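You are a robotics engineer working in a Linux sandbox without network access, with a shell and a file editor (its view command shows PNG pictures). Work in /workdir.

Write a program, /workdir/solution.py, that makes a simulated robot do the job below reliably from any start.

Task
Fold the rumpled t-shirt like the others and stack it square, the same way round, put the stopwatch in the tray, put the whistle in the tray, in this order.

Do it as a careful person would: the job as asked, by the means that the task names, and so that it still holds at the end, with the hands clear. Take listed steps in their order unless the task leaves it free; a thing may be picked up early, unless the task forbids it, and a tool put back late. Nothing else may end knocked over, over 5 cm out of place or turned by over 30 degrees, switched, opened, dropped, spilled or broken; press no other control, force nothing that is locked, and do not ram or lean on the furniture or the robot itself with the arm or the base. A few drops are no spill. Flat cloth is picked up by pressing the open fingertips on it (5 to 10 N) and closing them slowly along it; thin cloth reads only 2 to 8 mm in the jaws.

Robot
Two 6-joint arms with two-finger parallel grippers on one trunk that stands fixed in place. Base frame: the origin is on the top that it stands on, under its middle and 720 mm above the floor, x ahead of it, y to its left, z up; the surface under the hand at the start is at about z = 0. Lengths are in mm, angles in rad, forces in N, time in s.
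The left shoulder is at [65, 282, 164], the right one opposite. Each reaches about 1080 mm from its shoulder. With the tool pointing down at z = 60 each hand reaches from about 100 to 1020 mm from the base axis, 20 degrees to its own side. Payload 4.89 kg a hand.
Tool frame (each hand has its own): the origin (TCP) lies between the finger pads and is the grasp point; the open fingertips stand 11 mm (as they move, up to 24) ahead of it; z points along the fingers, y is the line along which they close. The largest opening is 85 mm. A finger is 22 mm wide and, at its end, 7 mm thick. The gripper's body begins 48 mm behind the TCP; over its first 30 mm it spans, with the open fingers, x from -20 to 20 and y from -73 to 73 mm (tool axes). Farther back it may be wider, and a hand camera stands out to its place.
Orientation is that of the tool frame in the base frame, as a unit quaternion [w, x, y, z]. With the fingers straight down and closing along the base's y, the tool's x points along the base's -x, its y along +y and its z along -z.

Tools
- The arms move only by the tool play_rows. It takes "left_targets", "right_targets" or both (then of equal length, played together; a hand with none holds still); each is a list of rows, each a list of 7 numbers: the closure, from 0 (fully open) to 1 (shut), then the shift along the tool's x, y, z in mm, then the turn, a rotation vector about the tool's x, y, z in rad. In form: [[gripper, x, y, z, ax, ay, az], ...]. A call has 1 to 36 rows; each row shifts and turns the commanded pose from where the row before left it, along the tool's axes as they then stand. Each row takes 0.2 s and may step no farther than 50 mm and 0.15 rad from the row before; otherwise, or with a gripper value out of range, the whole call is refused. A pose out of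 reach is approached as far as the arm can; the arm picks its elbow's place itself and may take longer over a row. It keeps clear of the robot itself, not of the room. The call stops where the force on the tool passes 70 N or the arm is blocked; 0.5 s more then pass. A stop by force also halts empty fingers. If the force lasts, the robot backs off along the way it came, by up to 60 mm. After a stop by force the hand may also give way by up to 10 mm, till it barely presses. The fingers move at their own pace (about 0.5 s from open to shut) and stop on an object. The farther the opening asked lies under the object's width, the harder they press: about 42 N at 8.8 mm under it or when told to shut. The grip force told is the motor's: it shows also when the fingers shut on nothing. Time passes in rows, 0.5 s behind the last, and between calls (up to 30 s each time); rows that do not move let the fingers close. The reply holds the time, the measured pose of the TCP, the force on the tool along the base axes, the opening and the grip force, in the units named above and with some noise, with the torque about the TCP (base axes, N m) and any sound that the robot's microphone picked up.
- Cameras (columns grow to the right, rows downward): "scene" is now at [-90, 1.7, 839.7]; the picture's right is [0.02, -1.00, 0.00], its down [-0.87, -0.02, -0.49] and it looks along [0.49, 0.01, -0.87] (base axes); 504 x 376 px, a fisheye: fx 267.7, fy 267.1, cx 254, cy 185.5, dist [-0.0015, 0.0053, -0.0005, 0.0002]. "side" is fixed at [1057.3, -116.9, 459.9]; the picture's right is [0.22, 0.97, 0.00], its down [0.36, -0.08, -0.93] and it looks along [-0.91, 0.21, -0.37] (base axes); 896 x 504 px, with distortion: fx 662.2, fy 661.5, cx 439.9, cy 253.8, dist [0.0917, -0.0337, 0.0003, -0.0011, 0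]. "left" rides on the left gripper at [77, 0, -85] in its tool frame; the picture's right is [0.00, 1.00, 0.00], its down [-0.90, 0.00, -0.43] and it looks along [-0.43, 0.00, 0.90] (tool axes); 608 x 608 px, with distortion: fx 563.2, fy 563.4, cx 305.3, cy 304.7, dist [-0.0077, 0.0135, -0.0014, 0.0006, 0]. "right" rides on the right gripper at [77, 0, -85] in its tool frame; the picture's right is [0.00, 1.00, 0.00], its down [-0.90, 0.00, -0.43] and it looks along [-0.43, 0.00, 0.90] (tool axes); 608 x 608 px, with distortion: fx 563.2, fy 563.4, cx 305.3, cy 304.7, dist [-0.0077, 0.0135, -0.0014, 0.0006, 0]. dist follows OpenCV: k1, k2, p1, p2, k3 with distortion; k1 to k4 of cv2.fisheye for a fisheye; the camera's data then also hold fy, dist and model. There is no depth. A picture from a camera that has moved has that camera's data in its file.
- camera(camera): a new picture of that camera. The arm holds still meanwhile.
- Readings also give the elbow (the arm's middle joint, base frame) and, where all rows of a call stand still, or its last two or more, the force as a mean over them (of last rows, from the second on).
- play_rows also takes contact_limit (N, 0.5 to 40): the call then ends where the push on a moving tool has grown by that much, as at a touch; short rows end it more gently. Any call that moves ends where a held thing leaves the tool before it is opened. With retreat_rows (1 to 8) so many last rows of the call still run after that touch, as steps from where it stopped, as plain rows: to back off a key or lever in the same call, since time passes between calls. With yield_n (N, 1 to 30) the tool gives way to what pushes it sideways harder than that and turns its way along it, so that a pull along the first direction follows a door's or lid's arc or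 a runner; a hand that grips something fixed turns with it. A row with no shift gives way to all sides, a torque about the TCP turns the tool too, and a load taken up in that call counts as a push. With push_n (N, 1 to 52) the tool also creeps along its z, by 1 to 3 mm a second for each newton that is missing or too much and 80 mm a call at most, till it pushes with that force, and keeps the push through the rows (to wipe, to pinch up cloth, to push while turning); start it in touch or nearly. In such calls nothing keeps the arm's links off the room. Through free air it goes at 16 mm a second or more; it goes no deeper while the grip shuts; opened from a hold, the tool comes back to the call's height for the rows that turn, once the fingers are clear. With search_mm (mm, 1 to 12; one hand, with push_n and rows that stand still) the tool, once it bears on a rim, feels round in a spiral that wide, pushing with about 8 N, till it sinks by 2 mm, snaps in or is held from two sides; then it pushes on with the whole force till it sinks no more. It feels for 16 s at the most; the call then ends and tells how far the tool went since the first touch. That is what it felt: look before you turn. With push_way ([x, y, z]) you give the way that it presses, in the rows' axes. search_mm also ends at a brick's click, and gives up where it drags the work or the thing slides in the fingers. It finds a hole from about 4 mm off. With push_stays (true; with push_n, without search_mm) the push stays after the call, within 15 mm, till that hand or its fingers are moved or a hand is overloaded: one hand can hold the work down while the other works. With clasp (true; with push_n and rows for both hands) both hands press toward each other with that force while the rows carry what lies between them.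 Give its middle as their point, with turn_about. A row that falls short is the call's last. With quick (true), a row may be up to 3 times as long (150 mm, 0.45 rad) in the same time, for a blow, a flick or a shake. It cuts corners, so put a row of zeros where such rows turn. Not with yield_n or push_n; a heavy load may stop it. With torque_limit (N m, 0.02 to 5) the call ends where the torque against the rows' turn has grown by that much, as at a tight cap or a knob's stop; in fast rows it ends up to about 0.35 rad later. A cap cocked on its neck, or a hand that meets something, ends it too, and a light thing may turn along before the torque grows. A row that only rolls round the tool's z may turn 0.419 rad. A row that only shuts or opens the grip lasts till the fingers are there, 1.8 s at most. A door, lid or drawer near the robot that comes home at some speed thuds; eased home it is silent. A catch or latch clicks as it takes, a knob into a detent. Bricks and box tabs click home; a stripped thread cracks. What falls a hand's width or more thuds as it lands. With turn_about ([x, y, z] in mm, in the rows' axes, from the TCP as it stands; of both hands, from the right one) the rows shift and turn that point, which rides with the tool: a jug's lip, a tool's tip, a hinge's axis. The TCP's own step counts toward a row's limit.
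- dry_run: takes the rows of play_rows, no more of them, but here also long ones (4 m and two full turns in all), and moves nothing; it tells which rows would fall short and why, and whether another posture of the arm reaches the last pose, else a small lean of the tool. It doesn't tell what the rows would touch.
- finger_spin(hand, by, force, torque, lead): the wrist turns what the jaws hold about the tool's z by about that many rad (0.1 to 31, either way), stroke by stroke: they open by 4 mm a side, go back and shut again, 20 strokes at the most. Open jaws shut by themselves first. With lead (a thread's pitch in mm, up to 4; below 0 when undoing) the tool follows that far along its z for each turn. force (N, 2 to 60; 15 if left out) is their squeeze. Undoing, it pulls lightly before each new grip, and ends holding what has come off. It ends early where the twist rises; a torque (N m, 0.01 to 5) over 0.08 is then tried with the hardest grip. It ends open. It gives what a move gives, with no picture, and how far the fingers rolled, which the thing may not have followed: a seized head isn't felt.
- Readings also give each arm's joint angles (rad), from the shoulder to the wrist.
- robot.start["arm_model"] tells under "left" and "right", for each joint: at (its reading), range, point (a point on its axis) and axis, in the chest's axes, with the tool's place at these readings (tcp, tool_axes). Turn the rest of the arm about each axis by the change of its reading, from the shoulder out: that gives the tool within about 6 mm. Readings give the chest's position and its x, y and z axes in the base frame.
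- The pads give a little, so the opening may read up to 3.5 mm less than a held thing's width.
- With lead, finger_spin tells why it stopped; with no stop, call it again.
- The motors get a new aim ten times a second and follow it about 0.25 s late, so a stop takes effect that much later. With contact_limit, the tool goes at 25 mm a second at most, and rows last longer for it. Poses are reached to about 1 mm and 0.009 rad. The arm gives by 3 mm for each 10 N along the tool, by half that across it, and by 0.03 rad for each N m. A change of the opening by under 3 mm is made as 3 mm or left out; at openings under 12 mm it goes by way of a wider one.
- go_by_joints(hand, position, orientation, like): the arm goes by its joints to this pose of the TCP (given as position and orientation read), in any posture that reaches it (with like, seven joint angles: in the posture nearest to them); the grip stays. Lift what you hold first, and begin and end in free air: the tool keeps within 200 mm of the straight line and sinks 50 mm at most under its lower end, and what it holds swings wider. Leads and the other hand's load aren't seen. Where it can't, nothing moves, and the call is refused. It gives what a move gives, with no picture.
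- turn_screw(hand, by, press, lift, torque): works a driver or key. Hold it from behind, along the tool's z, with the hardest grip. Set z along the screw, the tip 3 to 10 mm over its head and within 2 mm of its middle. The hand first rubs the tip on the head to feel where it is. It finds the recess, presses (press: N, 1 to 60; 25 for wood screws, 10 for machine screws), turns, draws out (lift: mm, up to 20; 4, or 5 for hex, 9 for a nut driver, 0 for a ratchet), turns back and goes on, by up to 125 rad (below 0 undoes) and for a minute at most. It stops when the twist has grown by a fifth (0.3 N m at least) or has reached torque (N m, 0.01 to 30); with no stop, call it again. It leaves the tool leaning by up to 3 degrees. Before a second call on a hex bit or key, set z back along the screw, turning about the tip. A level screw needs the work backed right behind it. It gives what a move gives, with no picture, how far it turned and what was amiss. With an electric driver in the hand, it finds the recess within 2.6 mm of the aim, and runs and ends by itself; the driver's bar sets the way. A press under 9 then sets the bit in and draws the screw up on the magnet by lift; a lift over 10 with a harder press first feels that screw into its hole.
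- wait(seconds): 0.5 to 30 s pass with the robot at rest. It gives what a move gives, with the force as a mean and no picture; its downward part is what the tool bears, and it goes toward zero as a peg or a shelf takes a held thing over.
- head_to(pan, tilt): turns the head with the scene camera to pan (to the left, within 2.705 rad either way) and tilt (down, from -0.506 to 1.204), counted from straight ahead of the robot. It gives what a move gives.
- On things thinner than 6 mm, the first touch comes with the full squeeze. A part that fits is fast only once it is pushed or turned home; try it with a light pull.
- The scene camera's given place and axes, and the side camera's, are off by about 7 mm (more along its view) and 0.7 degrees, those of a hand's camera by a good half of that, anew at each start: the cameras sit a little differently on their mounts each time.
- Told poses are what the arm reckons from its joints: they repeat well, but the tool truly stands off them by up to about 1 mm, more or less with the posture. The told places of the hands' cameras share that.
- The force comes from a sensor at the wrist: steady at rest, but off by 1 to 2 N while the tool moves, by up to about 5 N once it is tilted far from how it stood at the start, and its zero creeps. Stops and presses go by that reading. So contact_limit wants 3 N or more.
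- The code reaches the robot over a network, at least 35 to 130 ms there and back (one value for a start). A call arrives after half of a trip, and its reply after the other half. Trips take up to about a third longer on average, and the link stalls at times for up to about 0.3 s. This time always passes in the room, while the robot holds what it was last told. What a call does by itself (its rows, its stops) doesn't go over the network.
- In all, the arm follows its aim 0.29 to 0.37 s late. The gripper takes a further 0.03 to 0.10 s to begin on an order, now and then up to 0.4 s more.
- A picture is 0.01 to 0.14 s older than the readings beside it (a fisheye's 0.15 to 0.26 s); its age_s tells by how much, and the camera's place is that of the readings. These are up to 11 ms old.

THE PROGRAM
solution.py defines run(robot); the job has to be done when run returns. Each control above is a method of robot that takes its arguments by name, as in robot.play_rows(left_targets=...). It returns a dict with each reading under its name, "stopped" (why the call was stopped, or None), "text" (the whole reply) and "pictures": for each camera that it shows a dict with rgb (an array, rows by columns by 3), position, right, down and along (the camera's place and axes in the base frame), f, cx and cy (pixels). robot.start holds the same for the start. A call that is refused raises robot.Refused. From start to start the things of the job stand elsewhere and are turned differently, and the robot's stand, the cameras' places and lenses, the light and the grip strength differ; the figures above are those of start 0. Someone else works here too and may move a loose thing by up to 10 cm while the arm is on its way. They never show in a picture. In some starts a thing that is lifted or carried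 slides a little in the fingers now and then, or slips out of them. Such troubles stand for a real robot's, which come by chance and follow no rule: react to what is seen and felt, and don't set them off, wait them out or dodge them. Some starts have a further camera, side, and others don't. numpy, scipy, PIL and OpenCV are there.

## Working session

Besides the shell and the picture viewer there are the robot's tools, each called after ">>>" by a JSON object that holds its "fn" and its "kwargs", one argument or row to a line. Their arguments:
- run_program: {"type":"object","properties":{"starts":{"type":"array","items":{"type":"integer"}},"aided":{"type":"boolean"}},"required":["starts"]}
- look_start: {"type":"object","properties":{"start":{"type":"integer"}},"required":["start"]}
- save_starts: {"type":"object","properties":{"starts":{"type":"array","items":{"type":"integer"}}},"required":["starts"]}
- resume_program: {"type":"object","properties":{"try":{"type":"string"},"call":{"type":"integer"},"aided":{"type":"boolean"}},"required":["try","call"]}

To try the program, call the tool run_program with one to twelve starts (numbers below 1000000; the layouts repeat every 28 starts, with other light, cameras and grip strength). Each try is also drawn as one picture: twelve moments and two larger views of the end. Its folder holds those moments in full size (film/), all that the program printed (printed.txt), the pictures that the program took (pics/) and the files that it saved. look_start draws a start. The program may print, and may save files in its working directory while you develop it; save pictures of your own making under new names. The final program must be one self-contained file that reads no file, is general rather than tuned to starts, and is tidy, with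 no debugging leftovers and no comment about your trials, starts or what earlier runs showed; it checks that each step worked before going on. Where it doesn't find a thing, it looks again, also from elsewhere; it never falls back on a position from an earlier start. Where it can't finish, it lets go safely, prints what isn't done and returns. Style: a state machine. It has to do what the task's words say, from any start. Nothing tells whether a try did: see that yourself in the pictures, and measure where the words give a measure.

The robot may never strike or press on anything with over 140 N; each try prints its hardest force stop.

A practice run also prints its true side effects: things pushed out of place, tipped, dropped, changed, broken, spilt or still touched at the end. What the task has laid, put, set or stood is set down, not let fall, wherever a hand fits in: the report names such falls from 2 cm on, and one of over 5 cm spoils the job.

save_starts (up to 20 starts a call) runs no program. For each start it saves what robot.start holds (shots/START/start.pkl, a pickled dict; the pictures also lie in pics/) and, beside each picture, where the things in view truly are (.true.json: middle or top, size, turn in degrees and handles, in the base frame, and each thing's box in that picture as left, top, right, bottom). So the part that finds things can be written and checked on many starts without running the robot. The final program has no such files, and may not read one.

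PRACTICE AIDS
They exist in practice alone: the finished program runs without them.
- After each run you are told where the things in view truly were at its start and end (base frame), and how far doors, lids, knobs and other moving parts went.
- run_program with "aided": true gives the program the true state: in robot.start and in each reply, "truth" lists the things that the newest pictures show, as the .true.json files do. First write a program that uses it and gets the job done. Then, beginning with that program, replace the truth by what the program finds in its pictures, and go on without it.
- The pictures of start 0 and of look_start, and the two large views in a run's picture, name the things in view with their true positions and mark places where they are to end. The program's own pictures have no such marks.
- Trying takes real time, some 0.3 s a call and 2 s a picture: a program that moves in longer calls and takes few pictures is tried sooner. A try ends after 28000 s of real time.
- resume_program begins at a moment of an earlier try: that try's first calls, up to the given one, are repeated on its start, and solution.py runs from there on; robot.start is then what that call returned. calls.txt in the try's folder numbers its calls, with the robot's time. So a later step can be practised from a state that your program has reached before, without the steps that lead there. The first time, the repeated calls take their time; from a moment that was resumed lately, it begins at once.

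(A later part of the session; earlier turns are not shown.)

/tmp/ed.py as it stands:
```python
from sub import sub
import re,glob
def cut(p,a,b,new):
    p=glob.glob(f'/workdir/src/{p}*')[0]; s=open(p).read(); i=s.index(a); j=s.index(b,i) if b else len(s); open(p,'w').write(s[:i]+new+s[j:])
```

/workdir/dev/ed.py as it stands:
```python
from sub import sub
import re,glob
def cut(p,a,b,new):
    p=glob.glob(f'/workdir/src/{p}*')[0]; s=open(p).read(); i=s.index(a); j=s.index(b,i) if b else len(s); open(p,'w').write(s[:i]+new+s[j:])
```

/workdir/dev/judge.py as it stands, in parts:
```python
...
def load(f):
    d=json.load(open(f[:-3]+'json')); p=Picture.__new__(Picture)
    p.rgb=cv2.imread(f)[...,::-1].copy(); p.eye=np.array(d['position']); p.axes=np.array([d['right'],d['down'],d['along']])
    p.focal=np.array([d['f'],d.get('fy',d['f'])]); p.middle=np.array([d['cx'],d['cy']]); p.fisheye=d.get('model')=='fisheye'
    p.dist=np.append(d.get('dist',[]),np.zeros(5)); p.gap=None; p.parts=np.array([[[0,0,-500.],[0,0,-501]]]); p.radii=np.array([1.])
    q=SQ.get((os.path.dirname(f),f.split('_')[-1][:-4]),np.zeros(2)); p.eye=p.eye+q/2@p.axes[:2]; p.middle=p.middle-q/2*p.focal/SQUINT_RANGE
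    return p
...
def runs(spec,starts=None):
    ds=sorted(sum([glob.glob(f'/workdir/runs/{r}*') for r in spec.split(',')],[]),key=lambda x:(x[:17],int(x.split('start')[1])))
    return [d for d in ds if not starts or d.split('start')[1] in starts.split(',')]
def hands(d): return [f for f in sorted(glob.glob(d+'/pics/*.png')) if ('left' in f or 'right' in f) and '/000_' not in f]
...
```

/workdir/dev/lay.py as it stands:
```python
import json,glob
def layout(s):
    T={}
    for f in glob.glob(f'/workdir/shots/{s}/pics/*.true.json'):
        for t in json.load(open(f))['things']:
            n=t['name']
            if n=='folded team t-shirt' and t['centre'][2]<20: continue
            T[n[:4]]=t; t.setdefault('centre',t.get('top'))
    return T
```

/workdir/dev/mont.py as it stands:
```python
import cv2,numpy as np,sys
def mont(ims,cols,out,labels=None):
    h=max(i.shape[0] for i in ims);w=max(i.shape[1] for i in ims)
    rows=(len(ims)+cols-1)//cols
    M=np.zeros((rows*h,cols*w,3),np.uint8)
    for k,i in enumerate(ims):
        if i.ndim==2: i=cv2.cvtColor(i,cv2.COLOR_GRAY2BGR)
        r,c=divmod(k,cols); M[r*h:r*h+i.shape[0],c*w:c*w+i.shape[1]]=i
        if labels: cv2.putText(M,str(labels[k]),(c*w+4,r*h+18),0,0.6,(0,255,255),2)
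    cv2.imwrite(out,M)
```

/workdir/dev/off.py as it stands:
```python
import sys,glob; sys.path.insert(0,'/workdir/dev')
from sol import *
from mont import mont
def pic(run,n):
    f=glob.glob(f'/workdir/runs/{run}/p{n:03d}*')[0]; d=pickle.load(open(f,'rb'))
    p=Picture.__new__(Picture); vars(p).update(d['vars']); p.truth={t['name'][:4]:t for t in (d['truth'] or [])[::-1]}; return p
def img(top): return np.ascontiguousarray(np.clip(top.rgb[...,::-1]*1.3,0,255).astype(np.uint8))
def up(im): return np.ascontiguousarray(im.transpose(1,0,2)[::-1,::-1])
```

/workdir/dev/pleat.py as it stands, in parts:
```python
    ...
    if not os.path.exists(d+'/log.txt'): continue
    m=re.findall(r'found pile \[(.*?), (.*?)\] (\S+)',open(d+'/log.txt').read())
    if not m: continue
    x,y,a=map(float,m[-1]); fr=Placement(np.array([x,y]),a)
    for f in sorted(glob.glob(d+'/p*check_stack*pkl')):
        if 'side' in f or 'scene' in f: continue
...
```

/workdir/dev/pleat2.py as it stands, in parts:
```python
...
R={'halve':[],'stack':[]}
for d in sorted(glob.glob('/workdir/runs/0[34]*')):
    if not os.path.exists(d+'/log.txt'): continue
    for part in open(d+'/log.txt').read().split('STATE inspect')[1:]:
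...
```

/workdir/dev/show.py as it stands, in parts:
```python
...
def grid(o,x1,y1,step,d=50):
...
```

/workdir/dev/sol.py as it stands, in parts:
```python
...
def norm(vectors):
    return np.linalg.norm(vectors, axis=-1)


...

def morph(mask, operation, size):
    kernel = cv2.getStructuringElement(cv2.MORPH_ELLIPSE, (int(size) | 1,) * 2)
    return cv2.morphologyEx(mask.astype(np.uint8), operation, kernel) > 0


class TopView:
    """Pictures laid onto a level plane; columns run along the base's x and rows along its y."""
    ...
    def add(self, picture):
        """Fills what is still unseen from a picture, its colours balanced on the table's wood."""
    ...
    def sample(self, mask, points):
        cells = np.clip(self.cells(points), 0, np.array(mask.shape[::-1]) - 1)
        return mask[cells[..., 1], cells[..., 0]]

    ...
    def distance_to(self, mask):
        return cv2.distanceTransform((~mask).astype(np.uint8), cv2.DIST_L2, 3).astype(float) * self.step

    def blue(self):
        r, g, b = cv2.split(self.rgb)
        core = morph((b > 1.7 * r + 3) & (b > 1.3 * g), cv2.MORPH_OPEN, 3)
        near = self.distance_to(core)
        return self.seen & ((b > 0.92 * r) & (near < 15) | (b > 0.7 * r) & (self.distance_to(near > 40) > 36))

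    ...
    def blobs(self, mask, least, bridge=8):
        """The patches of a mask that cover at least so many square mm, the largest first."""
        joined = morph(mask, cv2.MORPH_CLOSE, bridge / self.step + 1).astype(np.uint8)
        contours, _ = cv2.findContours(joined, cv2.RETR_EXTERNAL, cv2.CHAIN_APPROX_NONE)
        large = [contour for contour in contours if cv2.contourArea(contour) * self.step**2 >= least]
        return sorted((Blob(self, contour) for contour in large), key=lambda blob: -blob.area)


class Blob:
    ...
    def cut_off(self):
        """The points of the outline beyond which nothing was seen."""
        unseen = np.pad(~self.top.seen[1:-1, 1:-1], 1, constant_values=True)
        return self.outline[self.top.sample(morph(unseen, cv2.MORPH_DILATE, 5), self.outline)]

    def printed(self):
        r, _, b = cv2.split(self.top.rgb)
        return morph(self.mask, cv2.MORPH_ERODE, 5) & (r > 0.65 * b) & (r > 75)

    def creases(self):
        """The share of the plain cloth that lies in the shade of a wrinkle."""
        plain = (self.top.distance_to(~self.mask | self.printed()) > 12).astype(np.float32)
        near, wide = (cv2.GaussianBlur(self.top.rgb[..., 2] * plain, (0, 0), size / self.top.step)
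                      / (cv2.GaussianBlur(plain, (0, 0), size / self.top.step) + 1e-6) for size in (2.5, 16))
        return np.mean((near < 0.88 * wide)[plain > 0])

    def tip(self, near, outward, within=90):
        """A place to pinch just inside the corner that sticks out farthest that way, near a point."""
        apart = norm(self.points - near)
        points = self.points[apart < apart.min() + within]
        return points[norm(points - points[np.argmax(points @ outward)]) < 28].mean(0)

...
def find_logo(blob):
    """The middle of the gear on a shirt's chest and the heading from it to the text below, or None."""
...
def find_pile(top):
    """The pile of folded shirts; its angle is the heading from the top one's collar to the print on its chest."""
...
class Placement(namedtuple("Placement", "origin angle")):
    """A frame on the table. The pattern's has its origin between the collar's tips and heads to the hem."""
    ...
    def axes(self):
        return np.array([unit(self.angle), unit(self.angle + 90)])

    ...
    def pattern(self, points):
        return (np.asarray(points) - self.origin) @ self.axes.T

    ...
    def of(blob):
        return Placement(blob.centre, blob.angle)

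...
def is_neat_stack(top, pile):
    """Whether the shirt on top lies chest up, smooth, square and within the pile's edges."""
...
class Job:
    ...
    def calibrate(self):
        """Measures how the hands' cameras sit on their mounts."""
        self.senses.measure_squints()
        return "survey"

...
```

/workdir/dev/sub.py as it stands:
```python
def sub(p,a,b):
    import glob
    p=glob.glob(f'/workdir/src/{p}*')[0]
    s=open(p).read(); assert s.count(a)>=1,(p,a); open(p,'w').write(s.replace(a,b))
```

View /workdir/v/a.png

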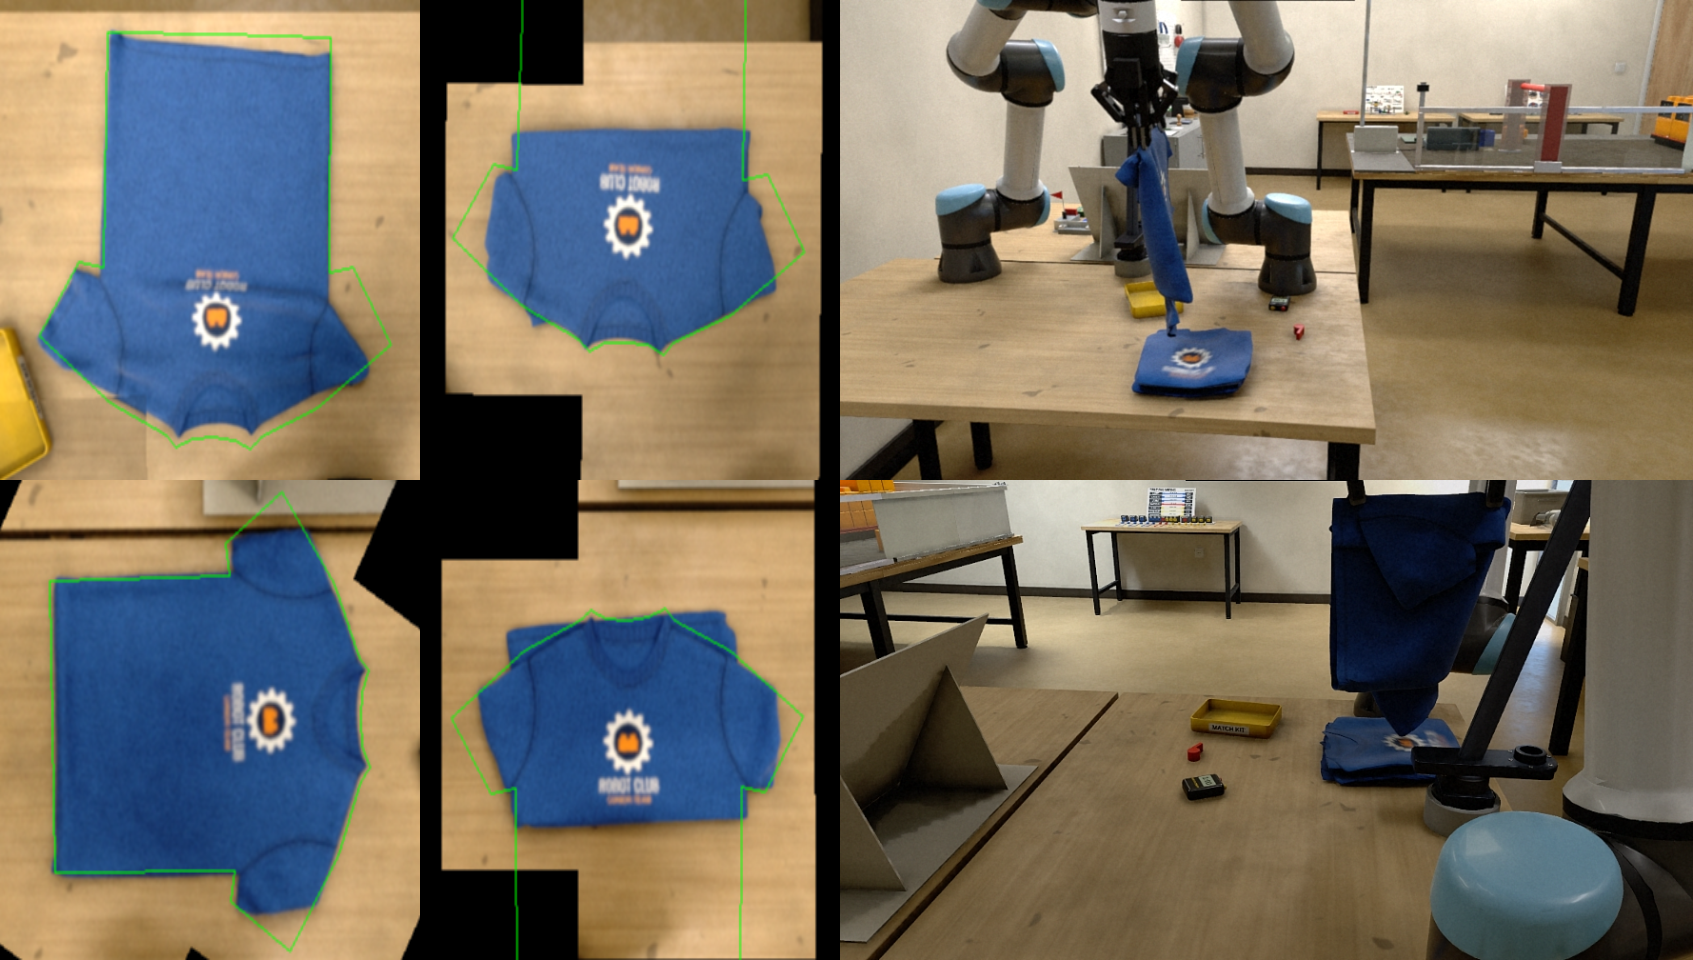

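```bash
cd /workdir && PYTHONPATH=dev:$PYTHONPATH python3 - <<'E'
from ed import *
sub('p3','''def morph(mask, operation, size):
    kernel = cv2.getStructuringElement(cv2.MORPH_ELLIPSE, (int(size) | 1,) * 2)
    return cv2.morphologyEx(mask.astype(np.uint8), operation, kernel) > 0
''','''def disc(size):
    return cv2.getStructuringElement(cv2.MORPH_ELLIPSE, (int(size) | 1,) * 2)


def morph(mask, operation, size):
    return cv2.morphologyEx(mask.astype(np.uint8), operation, disc(size)) > 0
''')
sub('p3','''    def tip(self, near, outward, within=90):''','''    def sharp_lines(self):
        """The points of the plain cloth that lie on a thin dark line, as along a seam or a pleat."""
        top = self.top
        shade = cv2.GaussianBlur(top.rgb[..., 2], (0, 0), 1.2 / top.step)
        dark = shade < 0.85 * cv2.morphologyEx(shade, cv2.MORPH_CLOSE, disc(10 / top.step))
        return top.grid[dark & (top.distance_to(~self.mask) > 14) & (top.distance_to(self.printed()) > 7)][:, :2]

    def tip(self, near, outward, within=90):''')
E
sed -n '/^def is_neat_stack/,$p' src/p4_shirt.py; cat dev/sol.py; cat dev/build.py
```

```text
def is_neat_stack(top, pile):
    """Whether the shirt on top lies chest up, smooth, square and within the pile's edges."""
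    blob = next((blob for blob in top.blobs(top.blue(), 30000) if top.sample(blob.mask, pile.origin)), None)
    logo = blob and find_logo(blob)
    if not logo:
        return False
    outline = pile.pattern(blob.outline)
    overhang = (np.abs(outline) - (PILE_LENGTH / 2, PILE_WIDTH / 2)).max()
    off = np.abs(pile.pattern(logo.centre) + (PILE_LENGTH / 2, 0) - GEAR).max()
    square = abs(wrap(logo.angle - pile.angle)) < (30 if len(blob.cut_off()) else 12)
    note("  STACK", outline.min(0), outline.max(0), "logo", pile.pattern(logo.centre), wrap(logo.angle - pile.angle), "fill", blob.fill, "creases", blob.creases())  #DEV
    # The bare pile lies lower than the plane of this view, so it looks shorter than it is.
    larger = np.ptp(outline, axis=0) - (PILE_LENGTH, PILE_WIDTH)
    sized = larger[0] > -9 and larger.max() < 27
    return sized and square and overhang < 24 and off < 25 and blob.creases() < 0.08
"""Folds the rumpled t-shirt onto its pile, then puts the stopwatch and the whistle in the tray.

Lengths are in mm and headings in degrees, in the base frame. A pose is (position, rotation matrix).
"""
import contextlib
import itertools
import math
import pickle  #DEV
import time  #DEV
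from collections import Counter, namedtuple

import cv2
import numpy as np
from scipy.spatial import cKDTree
from scipy.spatial.transform import Rotation


class Setback(Exception):
    """A step didn't go as planned."""


class Cramped(Setback):
    """The arms didn't get to where they were sent."""


class NoWay(Cramped):
    """The arms didn't set out, for lack of a free way."""


def note(*a):  #DEV
    with open("log.txt", "a") as f:  #DEV
        print(*[np.round(x, 2).tolist() if isinstance(x, (np.ndarray, float, np.floating)) else x for x in a], file=f)  #DEV
#DEV
#DEV
def unit(angle):
    return np.array([math.cos(math.radians(angle)), math.sin(math.radians(angle))])


def heading(vector):
    return math.degrees(math.atan2(vector[1], vector[0]))


def wrap(angle, period=360):
    return (angle + period / 2) % period - period / 2


def norm(vectors):
    return np.linalg.norm(vectors, axis=-1)


def dot(a, b):
    return (a * b).sum(-1)


def at_height(points, z):
    points = np.asarray(points, float)[..., :2]
    return np.concatenate([points, np.full(points.shape[:-1] + (1,), float(z))], -1)


def rectangle(centre, angle, length, width):
    """Corners and edge middles of a rectangle whose length lies along the heading `angle`."""
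    steps = np.array([(1, 1), (0, 1), (-1, 1), (-1, 0), (-1, -1), (0, -1), (1, -1), (1, 0)])
    return np.asarray(centre) + steps @ np.array([unit(angle) * length / 2, unit(angle + 90) * width / 2])


def turn_between(a, b):
    return Rotation.from_matrix(a.T @ b).as_rotvec()


# ---------------------------------------------------------------- the arms' geometry

HANDS = ("left", "right")
OTHER = {"left": "right", "right": "left"}
MIRROR = {"left": np.array([1.0, -1.0, 1.0]), "right": np.ones(3)}
UP = np.array([0.0, 0.0, 1.0])
SHOULDER = np.array([60.0, -420.0, 164.0])
UPPER_ARM, FOREARM, SIDE_STEP, WRIST, TOOL = 425.0, 392.0, 134.0, 100.0, 242.0
JOINT_RANGE = np.array([[-2.96, 2.96], [-1.65, 1.95], [0.03, 2.86], [-1.15, 4.76], [0.25, 2.9], [-3.05, 3.05]])
LINKS = np.array([[9, 0], [0, 1], [1, 2], [2, 3], [3, 4], [4, 5], [5, 6], [6, 7], [8, 8], [10, 11]])
LINK_RADII = np.array([70.0, 65, 55, 62, 45, 48, 48, 48, 25, 25])
MAST = np.array([[[0.0, 0, 0], [-90, 0, 840]], [[0, 0, 40], [60, 0, 90]]])
MAST_RADII = np.array([40.0, 20.0])
CAMERA_PLACE = np.array([77.0, 0.0, -85.0])
CAMERA_AXES = np.array([[0, 1, 0], [-0.9026, 0, -0.4305], [-0.4305, 0, 0.9026]])
WIDE, FENCE_HEIGHT = 85.0, 290.0


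def swing_axes(swing):
    zero = np.zeros_like(swing)
    return np.stack([np.cos(swing), np.sin(swing), zero], -1), np.stack([-np.sin(swing), np.cos(swing), zero], -1)


def pose_of_joints(hand, joints):
    swing, lift, elbow, bend, side, roll = joints
    out, across = swing_axes(swing)
    pitch = bend - lift - elbow
    wrist = math.cos(pitch) * out + math.sin(pitch) * UP
    z = math.cos(side) * across + math.sin(side) * (math.sin(pitch) * out - math.cos(pitch) * UP)
    x = -math.cos(roll) * wrist - math.sin(roll) * np.cross(z, wrist)
    place = SHOULDER + SIDE_STEP * across + WRIST * wrist + TOOL * z
    for length, angle in ((UPPER_ARM, lift), (FOREARM, lift + elbow)):
        place = place + length * (math.sin(angle) * out + math.cos(angle) * UP)
    x, z = x * MIRROR[hand], z * MIRROR[hand]
    return place * MIRROR[hand], np.stack([x, np.cross(z, x), z], 1)


def resting_pose(hand, swing, roll):
    return pose_of_joints(hand, (swing, -0.05, 1.85, 1.8, math.pi / 2, roll))


def distances(first, second, samples=7):
    """Distances between the segments (..., n, 2, 3) and the segments (..., m, 2, 3), as (..., n, m)."""
    start = second[..., None, :, 0, :]
    along = second[..., None, :, 1, :] - start
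    squared = dot(along, along) + 1e-6
    nearest = np.inf
    for t in np.linspace(0, 1, samples):
        offset = ((1 - t) * first[..., 0, :] + t * first[..., 1, :])[..., None, :] - start
        offset = offset - np.clip(dot(offset, along) / squared, 0, 1)[..., None] * along
        nearest = np.minimum(nearest, dot(offset, offset))
    return np.sqrt(nearest)


class Postures:
    """One arm at many tool poses: its joints, its links, and the mm that it has to spare at each."""

    fence = math.inf  # Beyond this x, the things of another table may stand up to the fence's height.
    wall = (1, math.inf)  # To this side and so far out, a wall may stand.

    def __init__(self, hand, places, frames):
        self.places, self.frames = np.reshape(places, (-1, 3)), np.reshape(frames, (-1, 3, 3))
        place, x, z = (v * MIRROR[hand] for v in (self.places, self.frames[..., 0], self.frames[..., 2]))
        flange = place - TOOL * z
        offset = flange - SHOULDER
        radius = norm(offset[:, :2])
        swing = np.arctan2(offset[:, 1], offset[:, 0]) - np.arcsin(SIDE_STEP / np.maximum(radius, SIDE_STEP))
        out, across = swing_axes(swing)
        pitch = np.arctan2(dot(z, out), -z[:, 2])
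        wrist = np.cos(pitch)[:, None] * out + np.sin(pitch)[:, None] * UP
        knuckle = flange - WRIST * wrist
        far, high = dot(knuckle - SHOULDER, out), knuckle[:, 2] - SHOULDER[2]
        cosine = np.clip((far**2 + high**2 - UPPER_ARM**2 - FOREARM**2) / (2 * UPPER_ARM * FOREARM), -1, 1)
        bend = np.arccos(cosine)
        lift = np.arctan2(far, high) - np.arctan2(FOREARM * np.sin(bend), UPPER_ARM + FOREARM * cosine)
        roll = np.arctan2(dot(np.cross(-wrist, x), z), -dot(wrist, x))
        side = np.arccos(np.clip(dot(z, across), -1, 1))
        self.joints = np.stack([swing, lift, bend, pitch + lift + bend, side, roll], -1)
        elbow = SHOULDER + UPPER_ARM * (np.sin(lift)[:, None] * out + np.cos(lift)[:, None] * UP)
        shoulder, jaw = np.broadcast_to(SHOULDER, place.shape), 45 * np.cross(z, x)
        points = np.stack([shoulder, shoulder + 138 * across, elbow + 138 * across, elbow + 7 * across,
                           knuckle - 127 * across, knuckle, flange, place - 60 * z, place + 77 * x - 95 * z,
                           shoulder * [1, 1, 0], place - 10 * z + jaw, place - 10 * z - jaw], 1) * MIRROR[hand]
        self.links = points[:, LINKS]
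        slack = np.minimum(self.joints - JOINT_RANGE[:, 0], JOINT_RANGE[:, 1] - self.joints).min(1)
        mast = distances(self.links[:, :9], MAST) - LINK_RADII[:9, None] - MAST_RADII
        own = distances(self.links[:, 5:9], self.links[:, :3], 4) - LINK_RADII[5:9, None] - LINK_RADII[:3]
        outer = np.concatenate([points[:, 4:9], place[:, None]], 1)
        beyond = np.maximum(self.fence - outer[..., 0], outer[..., 2] - FENCE_HEIGHT).min(1) - 45
        beside = self.wall[1] - (self.wall[0] * self.links[:, 2:, :, 1] + LINK_RADII[2:, None]).max((1, 2))
        reach = UPPER_ARM + FOREARM - 8 - np.hypot(far, np.maximum(high, 190))
        self.spare = np.min([400 * slack - 20, radius - 160, reach, mast.min((1, 2)), own.min((1, 2)) - 45,
                             points[:, 8, 2] - 35, beyond, beside], 0)

    def gaps(self, other, mine=slice(None), theirs=slice(None)):
        """The mm to spare between the two arms, for each pair of their postures."""
        apart = distances(self.links[mine, None, 2:], other.links[None, theirs, 1:])
        return (apart - LINK_RADII[2:, None] - LINK_RADII[1:]).min((2, 3)) - 42


def postures_at(hand, poses):
    return Postures(hand, [pose[0] for pose in poses], [pose[1] for pose in poses])


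def crossing(hand, places):
    """The cost of reaching over to the other arm's side."""
    return np.maximum(0, places[..., 1] * MIRROR[hand][1]) / 120


def finger_frames(ahead, lean, pitch, flipped):
    """Fingers down and closing along `ahead`; their tips pitch toward `ahead` and lean to its left."""
    ahead, lean, pitch = np.broadcast_arrays(ahead, lean, pitch)
    tilt = Rotation.from_euler("ZYX", np.stack([ahead, -pitch, lean], -1), degrees=True)
    return (tilt * Rotation.from_euler("ZY", [90 + 180 * flipped, 180], degrees=True)).as_matrix()


def tool_place(tips, frames, gap):
    """Where the TCP is when the fingertips stand around `tips`, with their lowest edge at its height."""
    reach = math.sqrt(57.15**2 - (gap / 2 - 6)**2) - 32.8
    raised = 9 * np.abs(frames[..., 2, 0]) + (gap / 2 + 7) * np.abs(frames[..., 2, 1])
    return tips + raised[..., None] * UP - reach * frames[..., 2]


# A station on a way: the fingertips of one or two hands, the heading that they close along,
# the pitch that they should have, and how much that pitch matters.
Station = namedtuple("Station", "tips ahead pitch weight", defaults=(0.0, 1.0))
Way = namedtuple("Way", "grips poses spare cost")
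UPRIGHT = 300.0
LEANS, PITCHES = (grid.ravel() for grid in np.meshgrid([-39.0, -26, -13, 0, 13, 26, 39], np.arange(-45.0, 46, 15)))
TILT_CHANGE = ((LEANS[:, None] - LEANS)**2 + (PITCHES[:, None] - PITCHES)**2 / 2) / 900


def crowding(spare):
    return np.maximum(0, 20 - spare) / 8 + np.maximum(0, 2 - spare)


def brushing(postures, tips):
    """The cost of the arm's shoulder coming near the cloth that hangs from these fingertips."""
    sheet = at_height([[tips[0], tips[-1]]], SHOULDER[2])
    room = distances(postures.links[:, 1], sheet)[:, 0] - LINK_RADII[1]
    return np.maximum(0, 55 - room) / 10 * (tips[0][2] > 100)


def plan_way(stations, rolls, holding):
    """Picks hands, sides for their cameras and tilts so that the arms have room at all stations.

    `rolls` are the wrists' present angles; `holding` maps a fingertip point's index to a grip
    (hand, flipped) that is given already.
    """
    count = len(stations[0].tips)
    choices = [tuple(zip(hands, flips)) for hands in itertools.permutations(HANDS, count)
               for flips in itertools.product((0, 1), repeat=count)]
    choices = [choice for choice in choices if all(choice[i][:len(grip)] == grip for i, grip in holding.items())]
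    tracks = {}
    for index, (hand, flipped) in {entry for choice in choices for entry in enumerate(choice)}:
        track = []
        for station in stations:
            frames = finger_frames(np.broadcast_to(station.ahead, count)[index], LEANS, PITCHES, flipped)
            postures = Postures(hand, tool_place(np.array(station.tips[index]), frames, 0), frames)
            cost = (LEANS / 30)**2 + station.weight * ((PITCHES - station.pitch) / 30)**2 + crowding(postures.spare)
            cost += (count == 2) * brushing(postures, station.tips)
            if not track:
                cost += 0.3 * np.abs(postures.joints[:, 5] - rolls[hand])
                cost += (count == 1) * crossing(hand, postures.places)
            kept = np.argsort(cost)[:24]
            track.append((postures, kept, cost[kept]))
        tracks[index, (hand, flipped)] = track
    return min((best_tilts(choice, [tracks[entry] for entry in enumerate(choice)]) for choice in choices),
               key=lambda way: way.cost)


def best_tilts(grips, tracks):
    """The cheapest run of tilts along the stations, by dynamic programming."""
    def change(track, k):
        (before, kept_before, _), (after, kept, _) = track[k - 1], track[k]
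        jump = np.abs(before.joints[kept_before, None, 5] - after.joints[kept, 5]) > 2.6
        return TILT_CHANGE[np.ix_(kept_before, kept)] + 500 * jump

    paired, idle = len(tracks) == 2, OTHER[grips[0][0]]
    aside = postures_at(idle, [resting_pose(idle, swing, 0) for swing in (0.05, -0.7)])
    totals, gaps = [], []
    for k, station in enumerate(zip(*tracks)):
        (first, kept, cost), (second, other_kept, other_cost) = station[0], station[-1]
        gaps.append(first.gaps(second, kept, other_kept) if paired else first.gaps(aside, kept).max(1, keepdims=True))
        total = cost[:, None] + crowding(gaps[-1]) + (other_cost if paired else 0)
        if totals:
            reached = (totals[-1][:, None] + change(tracks[0], k)[..., None]).min(0)
            total = total + ((reached[..., None] + change(tracks[1], k)).min(1) if paired else reached)
        totals.append(total)
    poses, spare, onward = [], 200.0, 0
    for k in reversed(range(len(totals))):
        picks = np.unravel_index(np.argmin(totals[k] + onward), totals[k].shape)
        poses.insert(0, {})
        for (hand, _), track, pick in zip(grips, tracks, picks):
            postures, kept, _ = track[k]
            poses[0][hand] = postures.places[kept[pick]], postures.frames[kept[pick]]
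            spare = min(spare, postures.spare[kept[pick]], gaps[k][picks])
        if k:
            onward = change(tracks[0], k)[:, picks[0], None] + (change(tracks[1], k)[:, picks[1]] if paired else 0)
    cost = totals[-1].min()
    return Way(grips, poses, spare if cost < 400 else -200.0, cost)


def in_hand_picture(x, y):
    """Whether these directions (over the distance along the view) are in a hand's picture, beside its open fingers."""
    return (np.abs(x) < 0.52) & (np.abs(y) < 0.52) & ((np.abs(x) < 0.33) | (y < 0.14))


def plan_view(hand, points, present, other, taken):
    """A pose from which the hand's camera sees all the points, near and from above, and its cost.

    It leaves room for the `other` arm in one of its postures, and keeps away from the camera places `taken` before.
    """
    centre = (points.min(0) + points.max(0)) / 2
    nearest = max(230.0, 1.7 * norm(points - centre).max())
    slants = [(0, 0)] + list(itertools.product(range(0, 360, 60), (12, 25, 40)))
    angles = np.array([(way, 180 - slant, roll) for way, slant in slants for roll in range(0, 360, 30)])
    ranges = np.repeat(nearest * np.array([1.0, 1.15, 1.35]), len(angles))
    angles = np.tile(angles, (3, 1))
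    cameras = Rotation.from_euler("ZYZ", angles, degrees=True).as_matrix()
    eyes = centre - ranges[:, None] * cameras[..., 2]
< truncated lines 306-1589 >
... > 0 else "right", self.table_side - 90 - side * self.lane
        trail = [Station([(*self.lane_point(0.5, min(aside, room)), height)], twist) for aside, height, twist
                 in ((-215, 680, 70), (-215, 600, 70), (-95, 555, 70), (85, 440, 70), (235, 280, 35), (325, 170, 0))]
        for tip in tips:
            across = wrap(heading(tip - lifted[:2]) + 90, 180)
            stations = [Station([(*tip, z)], across, 0, UPRIGHT), Station([lifted], across * 0.6)]
            way = cloth.plan(stations + trail, {0: (first,)})
            if way.spare > 5:
                break
        cloth.pinch(way, stations[0], 56)
        cloth.carry(way.poses[1:3], speed=48, sway=2)
        self.senses.peek()  #DEV
        cloth.carry(way.poses[3:])

        held = trail[-1].tips[0]
        trailing = rectangle(self.lane_point(0.5, -100), 0, 240, 300)
        tail = self.loose_cloth(self.senses.view(trailing, 8, hands=[OTHER[first]]))
        truth(self, "tail")  #DEV
        tip = tail and self.clear_of_pile(tail.tip(self.lane_point(0.5, -215), np.array([0, -side]), 300))
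        if tail is None or norm(tip - held[:2]) < 245:
            self.trailed, self.shirt_area = True, rectangle(self.lane_point(0.5, 150), 0, 300, 480)
            self.arms.move(self.arms.shifted([first], (0, -30 * side, -150)), speed=30)
            raise Setback("the shirt didn't hang by a corner")
        ahead, span = 180 - self.collar_way, min(430, norm(at_height(tip, 0) - held) + 20)
        laying, order = self.laying(ahead, 330, span, margin=38), -side if ahead else side
        if ahead == 0 and not self.senses.adjoined:
            # In a lane that is far out, the shirt is laid askew so that both arms have room at its top edge.
            skew = np.clip((side * self.lane - 220) / 8, 0, 15)
            laying = laying._replace(end=laying.end + (2.4 * skew, 0), ahead=side * skew)
        stations = [Station([held, (*tip, 0)][::order], ahead, 0, UPRIGHT),
                    pair(self.lane_point(0.5, 38), 270, ahead, span), pair(laying.start, 390, laying.ahead, span)]
        holding = {int(order < 0): (first, (way.grips[0][1] + bool(ahead)) % 2)}
        way = cloth.plan(stations + laying._replace(span=520).lowering(), holding)
        note("  tail tip", tip)  #DEV
        cloth.pinch(way, stations[0], 50, only=OTHER[first])
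        cloth.carry(way.poses[1:len(stations)])
        return self.lay(way, cloth.stretch(way, laying, 550))

    def lay(self, way, laying):
        self.senses.peek()  #DEV
        middle = laying.end - unit(laying.ahead) * (laying.depth / 2 - 10)
        self.shirt_area = rectangle(middle, laying.ahead, laying.depth + 70, max(laying.span, 490) + 70)
        self.cloth.lay(way, laying)
        return "inspect"

    def spread(self):
        """Hangs the shirt by the two corners of its clearest edge and lays it out, chest up."""
        cloth, options = self.cloth, []
        for edge in sorted(self.shirt.edges(), key=lambda edge: edge.doubt):
            if FORCE_SIDE and self.entered["spread"] == 1 and edge.name == "top": continue  #DEV
            points = [self.clear_of_pile(point) for point in edge.points]
            aheads = (180, 0) if edge.collar is None else ((self.collar_way + edge.collar) % 360, 90, -90)
            repeated = (45 if self.spreads[-1:] == [edge.name] else 5) * self.spreads.count(edge.name)
            for ahead in aheads:
                doubt = edge.doubt + 10 * (ahead != aheads[0]) + repeated
                if abs(wrap(ahead - edge.toward)) < 125 and all(option[0] > doubt for option in options):
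                    laying = self.laying(ahead, edge.depth, np.clip(norm(points[0] - points[1]), 200, 420))
                    stations = lifting(points, edge.toward, laying.start, edge.depth + 40, ahead, laying.span)
                    way = cloth.plan(stations + laying.lowering())
                    options.append((doubt + way.cost + 100 * (way.spare < -5), edge.name, way, stations, laying))
        options = [option for option in options if option[2].spare > -20]
        if not options:
            return "hang_out"
        _, name, way, stations, laying = min(options, key=lambda option: option[0])
        self.spreads.append(name)
        note("  spread", name, stations[0].tips, "from", stations[0].ahead, "ahead", laying.ahead)  #DEV
        cloth.pinch(way, stations[0], 42)
        cloth.carry(way.poses[1:len(stations)])
        return self.lay(way, cloth.stretch(way, laying, 440))

    # -------- folding it

    def halve(self):
        """Hangs the shirt by the line across its middle and lays it down with the lower half underneath."""
        cloth, shirt, ahead = self.cloth, self.shirt, 180 - self.collar_way
        points = [shirt.waist(side) for side in (1, -1)]
        end = self.lane_point(0.45) + PILE_LENGTH / 2 * unit(ahead)
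        laying = Laying(end, ahead, WAIST + 8, norm(points[0] - points[1]) + 12, -30)
        stations = lifting(points, shirt.placement.angle, laying.start, WAIST + 45, ahead, laying.span)
        way = cloth.plan(stations + laying.lowering())
        cloth.pinch(way, stations[0], 32)
        self.folded = True
        cloth.carry(way.poses[1:len(stations)])
        return self.lay(way, laying)

    def stack(self):
        """Hangs the halved shirt by one fold line and lays it to and fro on the pile, both sides underneath."""
        self.pile = self.senses.locate("pile", find_pile, 300, 30, self.pile.centre)
        cloth, options = self.cloth, [self.stacking(side) for side in (1, -1)]
        way, stations = min(zip(map(cloth.plan, options), options), key=lambda option: option[0].cost)
        note("  stack from", stations[0].tips, "side", 1 if stations is options[0] else -1)  #DEV
        cloth.pinch(way, stations[0], 42)
        at_collar, _ = way.grips[np.argmin(self.halved.placement.pattern(stations[0].tips[:, :2])[:, 0])]
        if self.arms.opening(at_collar) < 3.5 and self.thin_pinches < 2:
            self.thin_pinches += 1
            raise Setback("a hand has only the upper layer in it")
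        cloth.carry(way.poses[1:6])
        self.senses.peek()  #DEV
        truth(self, "hang")  #DEV
        cloth.carry(way.poses[6:9], speed=28, sway=3)
        cloth.carry(way.poses[9:-2], speed=28, sway=2)
        cloth.release(way)
        return "pat_down"

    def stacking(self, side):
        """The stations for stacking the shirt by the fold line on this side."""
        flat, top, fold = self.halved
        # The pinch at the collar's end must take the hem that lies underneath as well.
        upper = np.clip(50 + 1.5 * (fold - 255), 48, 70) + 12 * self.thin_pinches
        middle, span = (upper + fold - 22) / 2, fold - 22 - upper
        pile = Placement.putting(((top + fold) / 2 + 4 - middle, 0), self.pile.centre, self.pile.angle)
        centre, start, ahead = flat.world((middle, side * SIDE_FOLD)), flat.angle + 90 * side, pile.angle + 90 * side
        raised, over = flat.world((middle, -side * 50)), pile.world((0, side * 65))
        before = np.array([max(over[0], LANE_START + 90), over[1]])
        stations = [pair(centre, 0, start, span, 0, UPRIGHT), pair((centre + raised) / 2, 130, start, span, 0, 0.3)]
        stations += [pair(place, z, start + wrap(ahead - start) * turned, span + 4, 0, 0.3) for place, z, turned
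                     in ((raised, 350, 0), ((raised + before) / 2, 430, 0.6), (before, 430, 1), (over, 425, 1))]
        course = ((65, 345, 0, 0.3), (-25, 262, 0, 0.3), (-118, 231, 0, 0.5), (-114, 206, 0, 0.5),
                  (-11, 102, -15, 1), (64, 34, -30, 2), (90, 16, -30, 4))
        return and_off(stations + [pair(pile.world((0, side * across)), PILE_TOP + z, ahead, span + 4, *tilt)
                                   for across, z, *tilt in course])

    def pat_down(self):
        """Flattens the two corners where the folds cross."""
        frame = Placement.of(self.pile)
        for corner in frame.world([(90, -80), (90, 80)]):
            self.cloth.pat(Station([(*corner, PILE_TOP + 6)], frame.angle, 0, UPRIGHT))
        return "check_stack"

    def check_stack(self):
        """Looks at the pile from above; a shirt that isn't neat is folded anew."""
        frame = Placement.of(self.pile)
        top = self.senses.view(rectangle(frame.origin, frame.angle, 360, 340), PILE_TOP + 18)
        truth(self, "end")  #DEV
        self.senses.peek()  #DEV
        if FORCE_UNSTACK and not self.entered["unstack"]: is_neat_stack(top, frame); return "unstack"  #DEV
        if is_neat_stack(top, frame):
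            self.done.add("t-shirt")
        elif self.entered["unstack"] < 2:
            return "unstack"
        return "look_over"

    # -------- the small things

    def look_over(self):
        """Looks into the tray, and finds the first thing that isn't in it yet."""
        self.tray = self.senses.locate("tray", find_tray, 210, TRAY_RIM, self.tray and self.tray.centre, -self.side)
        frame = Placement.of(self.tray)
        floor = self.tray.top.at_level(TRAY_FLOOR + 14)
        floor.seen &= floor.inside(rectangle(frame.origin, frame.angle, TRAY_LENGTH, TRAY_WIDTH))
        self.obstacles = [Box(Placement.of(self.pile), PILE_LENGTH + 6, PILE_WIDTH + 6, PILE_TOP + 32)]
        for item in ITEMS:
            self.item, hint = item, self.last_seen.get(item)
            self.done.discard(item.name)
            thing = (item.finder(floor)
                     or self.senses.locate(item.name, item.finder, 130, item.height / 2, hint, -self.side))
            note("  inside?", item.name, frame.pattern(thing.centre))  #DEV
            if (np.abs(frame.pattern(thing.outline)) > (TRAY_LENGTH / 2 + 3, TRAY_WIDTH / 2 + 3)).any():
                self.thing = thing
                return "pick_up"
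            self.done.add(item.name)
            self.obstacles.append(Box(Placement.of(thing), thing.length, thing.width, TRAY_FLOOR + 20))
        return "done"

    def pick_up(self):
        """Comes down over the thing, looking again on the way, and grips it."""
        arms, item = self.arms, self.item
        self.move = move = plan_move(arms, item, self.thing, self.tray, self.obstacles, self.biases[item])
        note("  move", move.cost, move.manner, move.grip, move.poses[-1][0])  #DEV
        hand, frame = move.hand, move.poses[0][1]
        place, gap = move.poses[0][0], move.grip.gap
        self.biases[item].update({move.manner: 6, move.grip: 2})
        for distance in LOOKS:
            arms.travel({hand: (place - distance * frame[:, 2], frame, WIDE), OTHER[hand]: move.idle})
            top = TopView(self.thing.centre - 170, self.thing.centre + 170, 1.0, item.height / 2)
            seen = item.finder(top.add(self.senses.picture(hand)))
            self.last_seen[item] = (seen or self.thing).centre
            if seen: note("  seen", seen.centre, seen.angle, seen.length, seen.width, [t["centre"] + [t["yaw"]] for t in self.senses.truth or [] if t["name"] == item.name])  #DEV
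            if (seen is None or norm(seen.centre - self.thing.centre) > 14
                    or abs(wrap(seen.angle - self.thing.angle, 180)) > 20):
                raise Setback(f"the {item.name} is no longer where it was")
            place = move.poses[0][0] + at_height(seen.centre - self.thing.centre, 0)
        arms.move({hand: (place - 38 * frame[:, 2], frame, gap)}, {hand: (place - 30 * frame[:, 2], frame, gap)})
        if arms.move({hand: (place, frame, gap)}, contact_limit=6.0) and norm(arms.aim[hand][0] - place) > 5:
            raise Setback(f"the fingers met something above the {item.name}")
        arms.move(arms.shifted([hand], gap=move.grip.width + 6), arms.shifted([hand], gap=0))
        self.check_grip()
        return "set_down"

    def check_grip(self):
        if not self.move.grip.least < self.arms.opening(self.move.hand) < self.move.grip.width + 1.7:
            raise Setback(f"the {self.item.name} isn't well in the hand")

    def set_down(self):
        """Carries the thing low to the tray, lowers it till it bears on the floor, and lets go."""
        arms, hand = self.arms, self.move.hand
        _, *way, (place, frame) = self.move.poses
        arms.carry([{hand: pose} for pose in way], speed=30, sway=2)
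        self.check_grip()
        top = TopView(self.tray.centre - 170, self.tray.centre + 170, 1.0, TRAY_RIM).add(self.senses.picture(hand))
        note("  tray mismatch", tray_mismatch(top, self.tray))  #DEV
        if tray_mismatch(top, self.tray) > 0.12 * self.entered["set_down"]:
            raise Setback("the tray is no longer where it was")
        touched = arms.move({hand: (place - 3 * UP, frame)}, contact_limit=4.0)
        note("  touched", touched, arms.aim[hand][0][2] - place[2])  #DEV
        if arms.aim[hand][0][2] > place[2] + 16:
            raise Setback(f"the {self.item.name} met something above the tray's floor")
        gap = min(WIDE, arms.opening(hand) + 13)
        arms.move(arms.shifted([hand], 0.8 * UP * touched), arms.shifted([hand], 0.8 * UP * touched, gap),
                  *(arms.shifted([hand], z * UP, gap) for z in (4, 20, 110)))
        self.last_seen[self.item] = place[:2]
        return "look_over"


def run(robot):
    Job(robot).run()
#DEV
#DEV
STATE = [""]  #DEV
FORCE_SIDE = FORCE_UNSTACK = False  #DEV
def draw(shirt, senses):  #DEV
    top = shirt.blob.top  #DEV
    im = np.ascontiguousarray(np.clip(top.rgb[..., ::-1] * 1.25, 0, 255).astype(np.uint8))  #DEV
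    cv2.polylines(im, [top.cells(shirt.placement.world(PATTERN))], True, (0, 255, 0) if shirt.logo else (0, 0, 255))  #DEV
    c = top.cells(shirt.blob.centre)  #DEV
    im = cv2.getRectSubPix(im, (280, 320), (float(c[0]), float(c[1])))  #DEV
    cv2.imwrite(f"d{senses.count:03d}_{STATE[0]}.png", im.transpose(1, 0, 2)[::-1, ::-1])  #DEV
    t = [t for t in senses.truth or [] if "rumpled" in t["name"]]  #DEV
    note("  SHIRT area", int(shirt.blob.area), "box", shirt.blob.centre, shirt.blob.length, shirt.blob.width, "match", shirt.match, "logo", bool(shirt.logo), shirt.placement.origin, shirt.placement.angle, *[(x["neck"], x["top_z"], x["lies_open"]) for x in t])  #DEV
import os, random  #DEV
VAR = {k: random.SystemRandom().choice(v) for k, v in dict().items()}  #DEV
def truth(job, tag):  #DEV
    for t in job.senses.truth or []:  #DEV
        if "rumpled" in t["name"]:  #DEV
            K = np.array(t["own_corners"]); note("  T", tag, "hem apart", float(norm(K[0] - K[1])), K.astype(int).tolist(), t["neck"], t["top_z"], t["corners"])  #DEV
LIMIT = 800  #DEV
import sys,glob,re
# build.py [final] [extra.py]
final='final' in sys.argv
s=''.join(open(f).read() for f in sorted(glob.glob('/workdir/src/p*.py')))
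open('/workdir/dev/sol.py','w').write(s)
if final:
    s=''.join(l for l in s.splitlines(True) if '#DEV' not in l)
for a in sys.argv[1:]:
    if a.endswith('.py'): s+='\n'+open(a).read()
open('/workdir/solution.py','w').write(s.rstrip()+'\n')
compile(s,'s','exec'); print(len(s.splitlines()),'lines')
```

```bash
cd /workdir && PYTHONPATH=dev:$PYTHONPATH python3 - <<'E'
from ed import *
sub('p4','''    return sized and square and overhang < 24 and off < 25 and blob.creases() < 0.08
''','''    below_collar = (blob.sharp_lines() - logo.centre) @ pile.axes[0] > -50
    smooth = blob.creases() < 0.08 and below_collar.sum() * top.step**2 < 40
    return sized and square and smooth and overhang < 24 and off < 25
''')
E
python3 dev/build.py final; cat > dev/neat.py <<'E'
import sys,glob,re,os; sys.path.insert(0,'/workdir/dev')
from off import *
import sol, judge as J
sol.note=lambda *a:None
def test(name,top,fr):
    ok=is_neat_stack(top,fr)
    blob=next((b for b in top.blobs(top.blue(),30000) if top.sample(b.mask,fr.origin)),None); lg=blob and find_logo(blob)
    if not lg: print(name,'no logo'); return
    v=(blob.sharp_lines()-lg.centre)@fr.axes[0]; o=fr.pattern(blob.outline)
    over=(np.abs(o)-(122,107.5)).max()
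    if not ok or (v>-62).any() or over>15: print(name,ok,'lines',(v>-50).sum()*4,'nearest',v.max(initial=-999).round(),'over',over.round(),o.min(0).round(),o.max(0).round())
n=0
for d in sorted(glob.glob('/workdir/runs/0[34]*')):
    if not os.path.exists(d+'/log.txt'): continue
    m=re.findall(r'found pile \[(.*?), (.*?)\] (\S+)',open(d+'/log.txt').read())
    if not m: continue
    x,y,a=map(float,m[-1]); fr=Placement(np.array([x,y]),a)
    for f in sorted(glob.glob(d+'/p*check_stack*pkl')):
        if 'side' in f or 'scene' in f: continue
        try: p=pic(os.path.basename(d),int(os.path.basename(f)[1:4]))
        except Exception as e: continue
        test(os.path.basename(d),TopView(fr.origin-300,fr.origin+300,2.0,59).add(p),fr); n+=1
for d in J.runs(sys.argv[1]):
    H=J.hands(d); J.calibrate(H); H=H[4:]
    if int(d.split('start')[1])%14==2: continue
    c,_=J.hit(H[0]); P=[find_pile(TopView(c-300,c+300,2.0,30).add(J.load(f))) for f in H[:4]]
    fr=Placement.of(next(b for b in P if b and not len(b.cut_off())))
    f=[f for f in H if norm(J.hit(f,59)[0]-fr.origin)<22 and J.hit(f)[1]>330][-1]
    test(os.path.basename(d),TopView(fr.origin-300,fr.origin+300,2.0,59).add(J.load(f)),fr); n+=1
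print(n)
E
python3 dev/neat.py 050
```

```text
1745 lines
032_start72 False lines 0 nearest -116.0 over 4.0 [-121. -111.] [107.  94.]
033_start58 True lines 0 nearest -64.0 over 20.0 [-142. -110.] [112. 108.]
033_start58 True lines 0 nearest -114.0 over 16.0 [-138. -112.] [108. 102.]
033_start68 True lines 0 nearest -116.0 over 16.0 [-138. -106.] [118. 111.]
033_start68 False lines 0 nearest -999.0 over -7.0 [-111. -101.] [113.  98.]
033_start68 False lines 0 nearest -999.0 over -7.0 [-111. -101.] [113.  98.]
035_start114 True lines 0 nearest -112.0 over 18.0 [-122. -112.] [140. 102.]
035_start129 True lines 0 nearest -64.0 over 16.0 [-122.  -99.] [128. 124.]
036_start152 False lines 0 nearest -96.0 over 26.0 [-117. -101.] [148. 108.]
036_start163 True lines 0 nearest -120.0 over 18.0 [-116.  -99.] [140. 111.]
036_start164 True lines 0 nearest -118.0 over 17.0 [-123. -102.] [139. 112.]
036_start180 False lines 116 nearest 48.0 over 7.0 [-125. -101.] [120. 115.]
037_start217 True lines 0 nearest -117.0 over 15.0 [-137. -111.] [119. 114.]
037_start241 True lines 0 nearest -125.0 over 16.0 [-138.  -98.] [119. 114.]
038_start263 True lines 0 nearest -62.0 over 10.0 [-120. -118.] [130. 100.]
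038_start268 True lines 0 nearest -61.0 over 12.0 [-131. -119.] [129.  97.]
047_start1010 False lines 0 nearest -116.0 over 68.0 [-132. -108.] [190. 104.]
048_start1010 True lines 0 nearest -110.0 over 16.0 [-122. -116.] [138. 106.]
048_start311 True lines 0 nearest -76.0 over 16.0 [-125. -124.] [123.  99.]
048_start316 False lines 272 nearest 81.0 over 8.0 [-130. -105.] [125. 108.]
048_start408 False lines 48 nearest 29.0 over 3.0 [-118. -111.] [121. 107.]Traceback (most recent call last):
  File "/workdir/dev/neat.py", line 27, in <module>
    fr=Placement.of(next(b for b in P if b and not len(b.cut_off())))
                    ~~~~^^^^^^^^^^^^^^^^^^^^^^^^^^^^^^^^^^^^^^^^^^^^
StopIteration
```

```bash
cd /workdir && sed -i 's/c,_=J.hit(H\[0\]); P=\[find_pile(TopView(c-300,c+300,2.0,30).add(J.load(f))) for f in H\[:4\]\]/P=[find_pile(TopView(J.hit(f)[0]-300,J.hit(f)[0]+300,2.0,30).add(J.load(f))) for f in H[:6]]/; s#runs/0\[34\]\*#runs/NONE#' dev/neat.py && python3 dev/neat.py 049,050; for d in runs/049_* runs/050_*; do echo ${d#runs/} $(ls $d/pics | grep png | grep -v ^000 | sed -n 5,13p | sed 's/.png//; s/^...._\?//' | cut -c1 | tr -d '\n'); done | column -c 160
python3 - <<'E'
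import sys; sys.path.insert(0,'dev')
from judge import *
ims=[]
for f in ['runs/049_start1012/pics/009_scene.png','runs/049_start1012/pics/011_scene.png']:
    top=TopView((-70,-800),(690,800),3.0,15).add(load(f))
    for b in top.blobs(top.blue(),10000): print(f,b.centre.round(),b.area,b.fill,b.length,b.printed().sum()*9)
    ims.append(cv2.imread(f))
cv2.imwrite('v/a.png',np.hstack(ims))
E
```

```text
22
runs/049_start1012/pics/009_scene.png [492. 187.] 46944.0 0.7868712245303984 262.3795166015625 1665
runs/049_start1012/pics/009_scene.png [ 420. -205.] 34182.0 0.7037877744638501 226.45396423339844 909
runs/049_start1012/pics/011_scene.png [492. 187.] 46908.0 0.7881515191362803 262.4463195800781 1539
runs/049_start1012/pics/011_scene.png [ 421. -204.] 34029.0 0.7110504880238572 224.04324340820312 936bash: column: command not found
```

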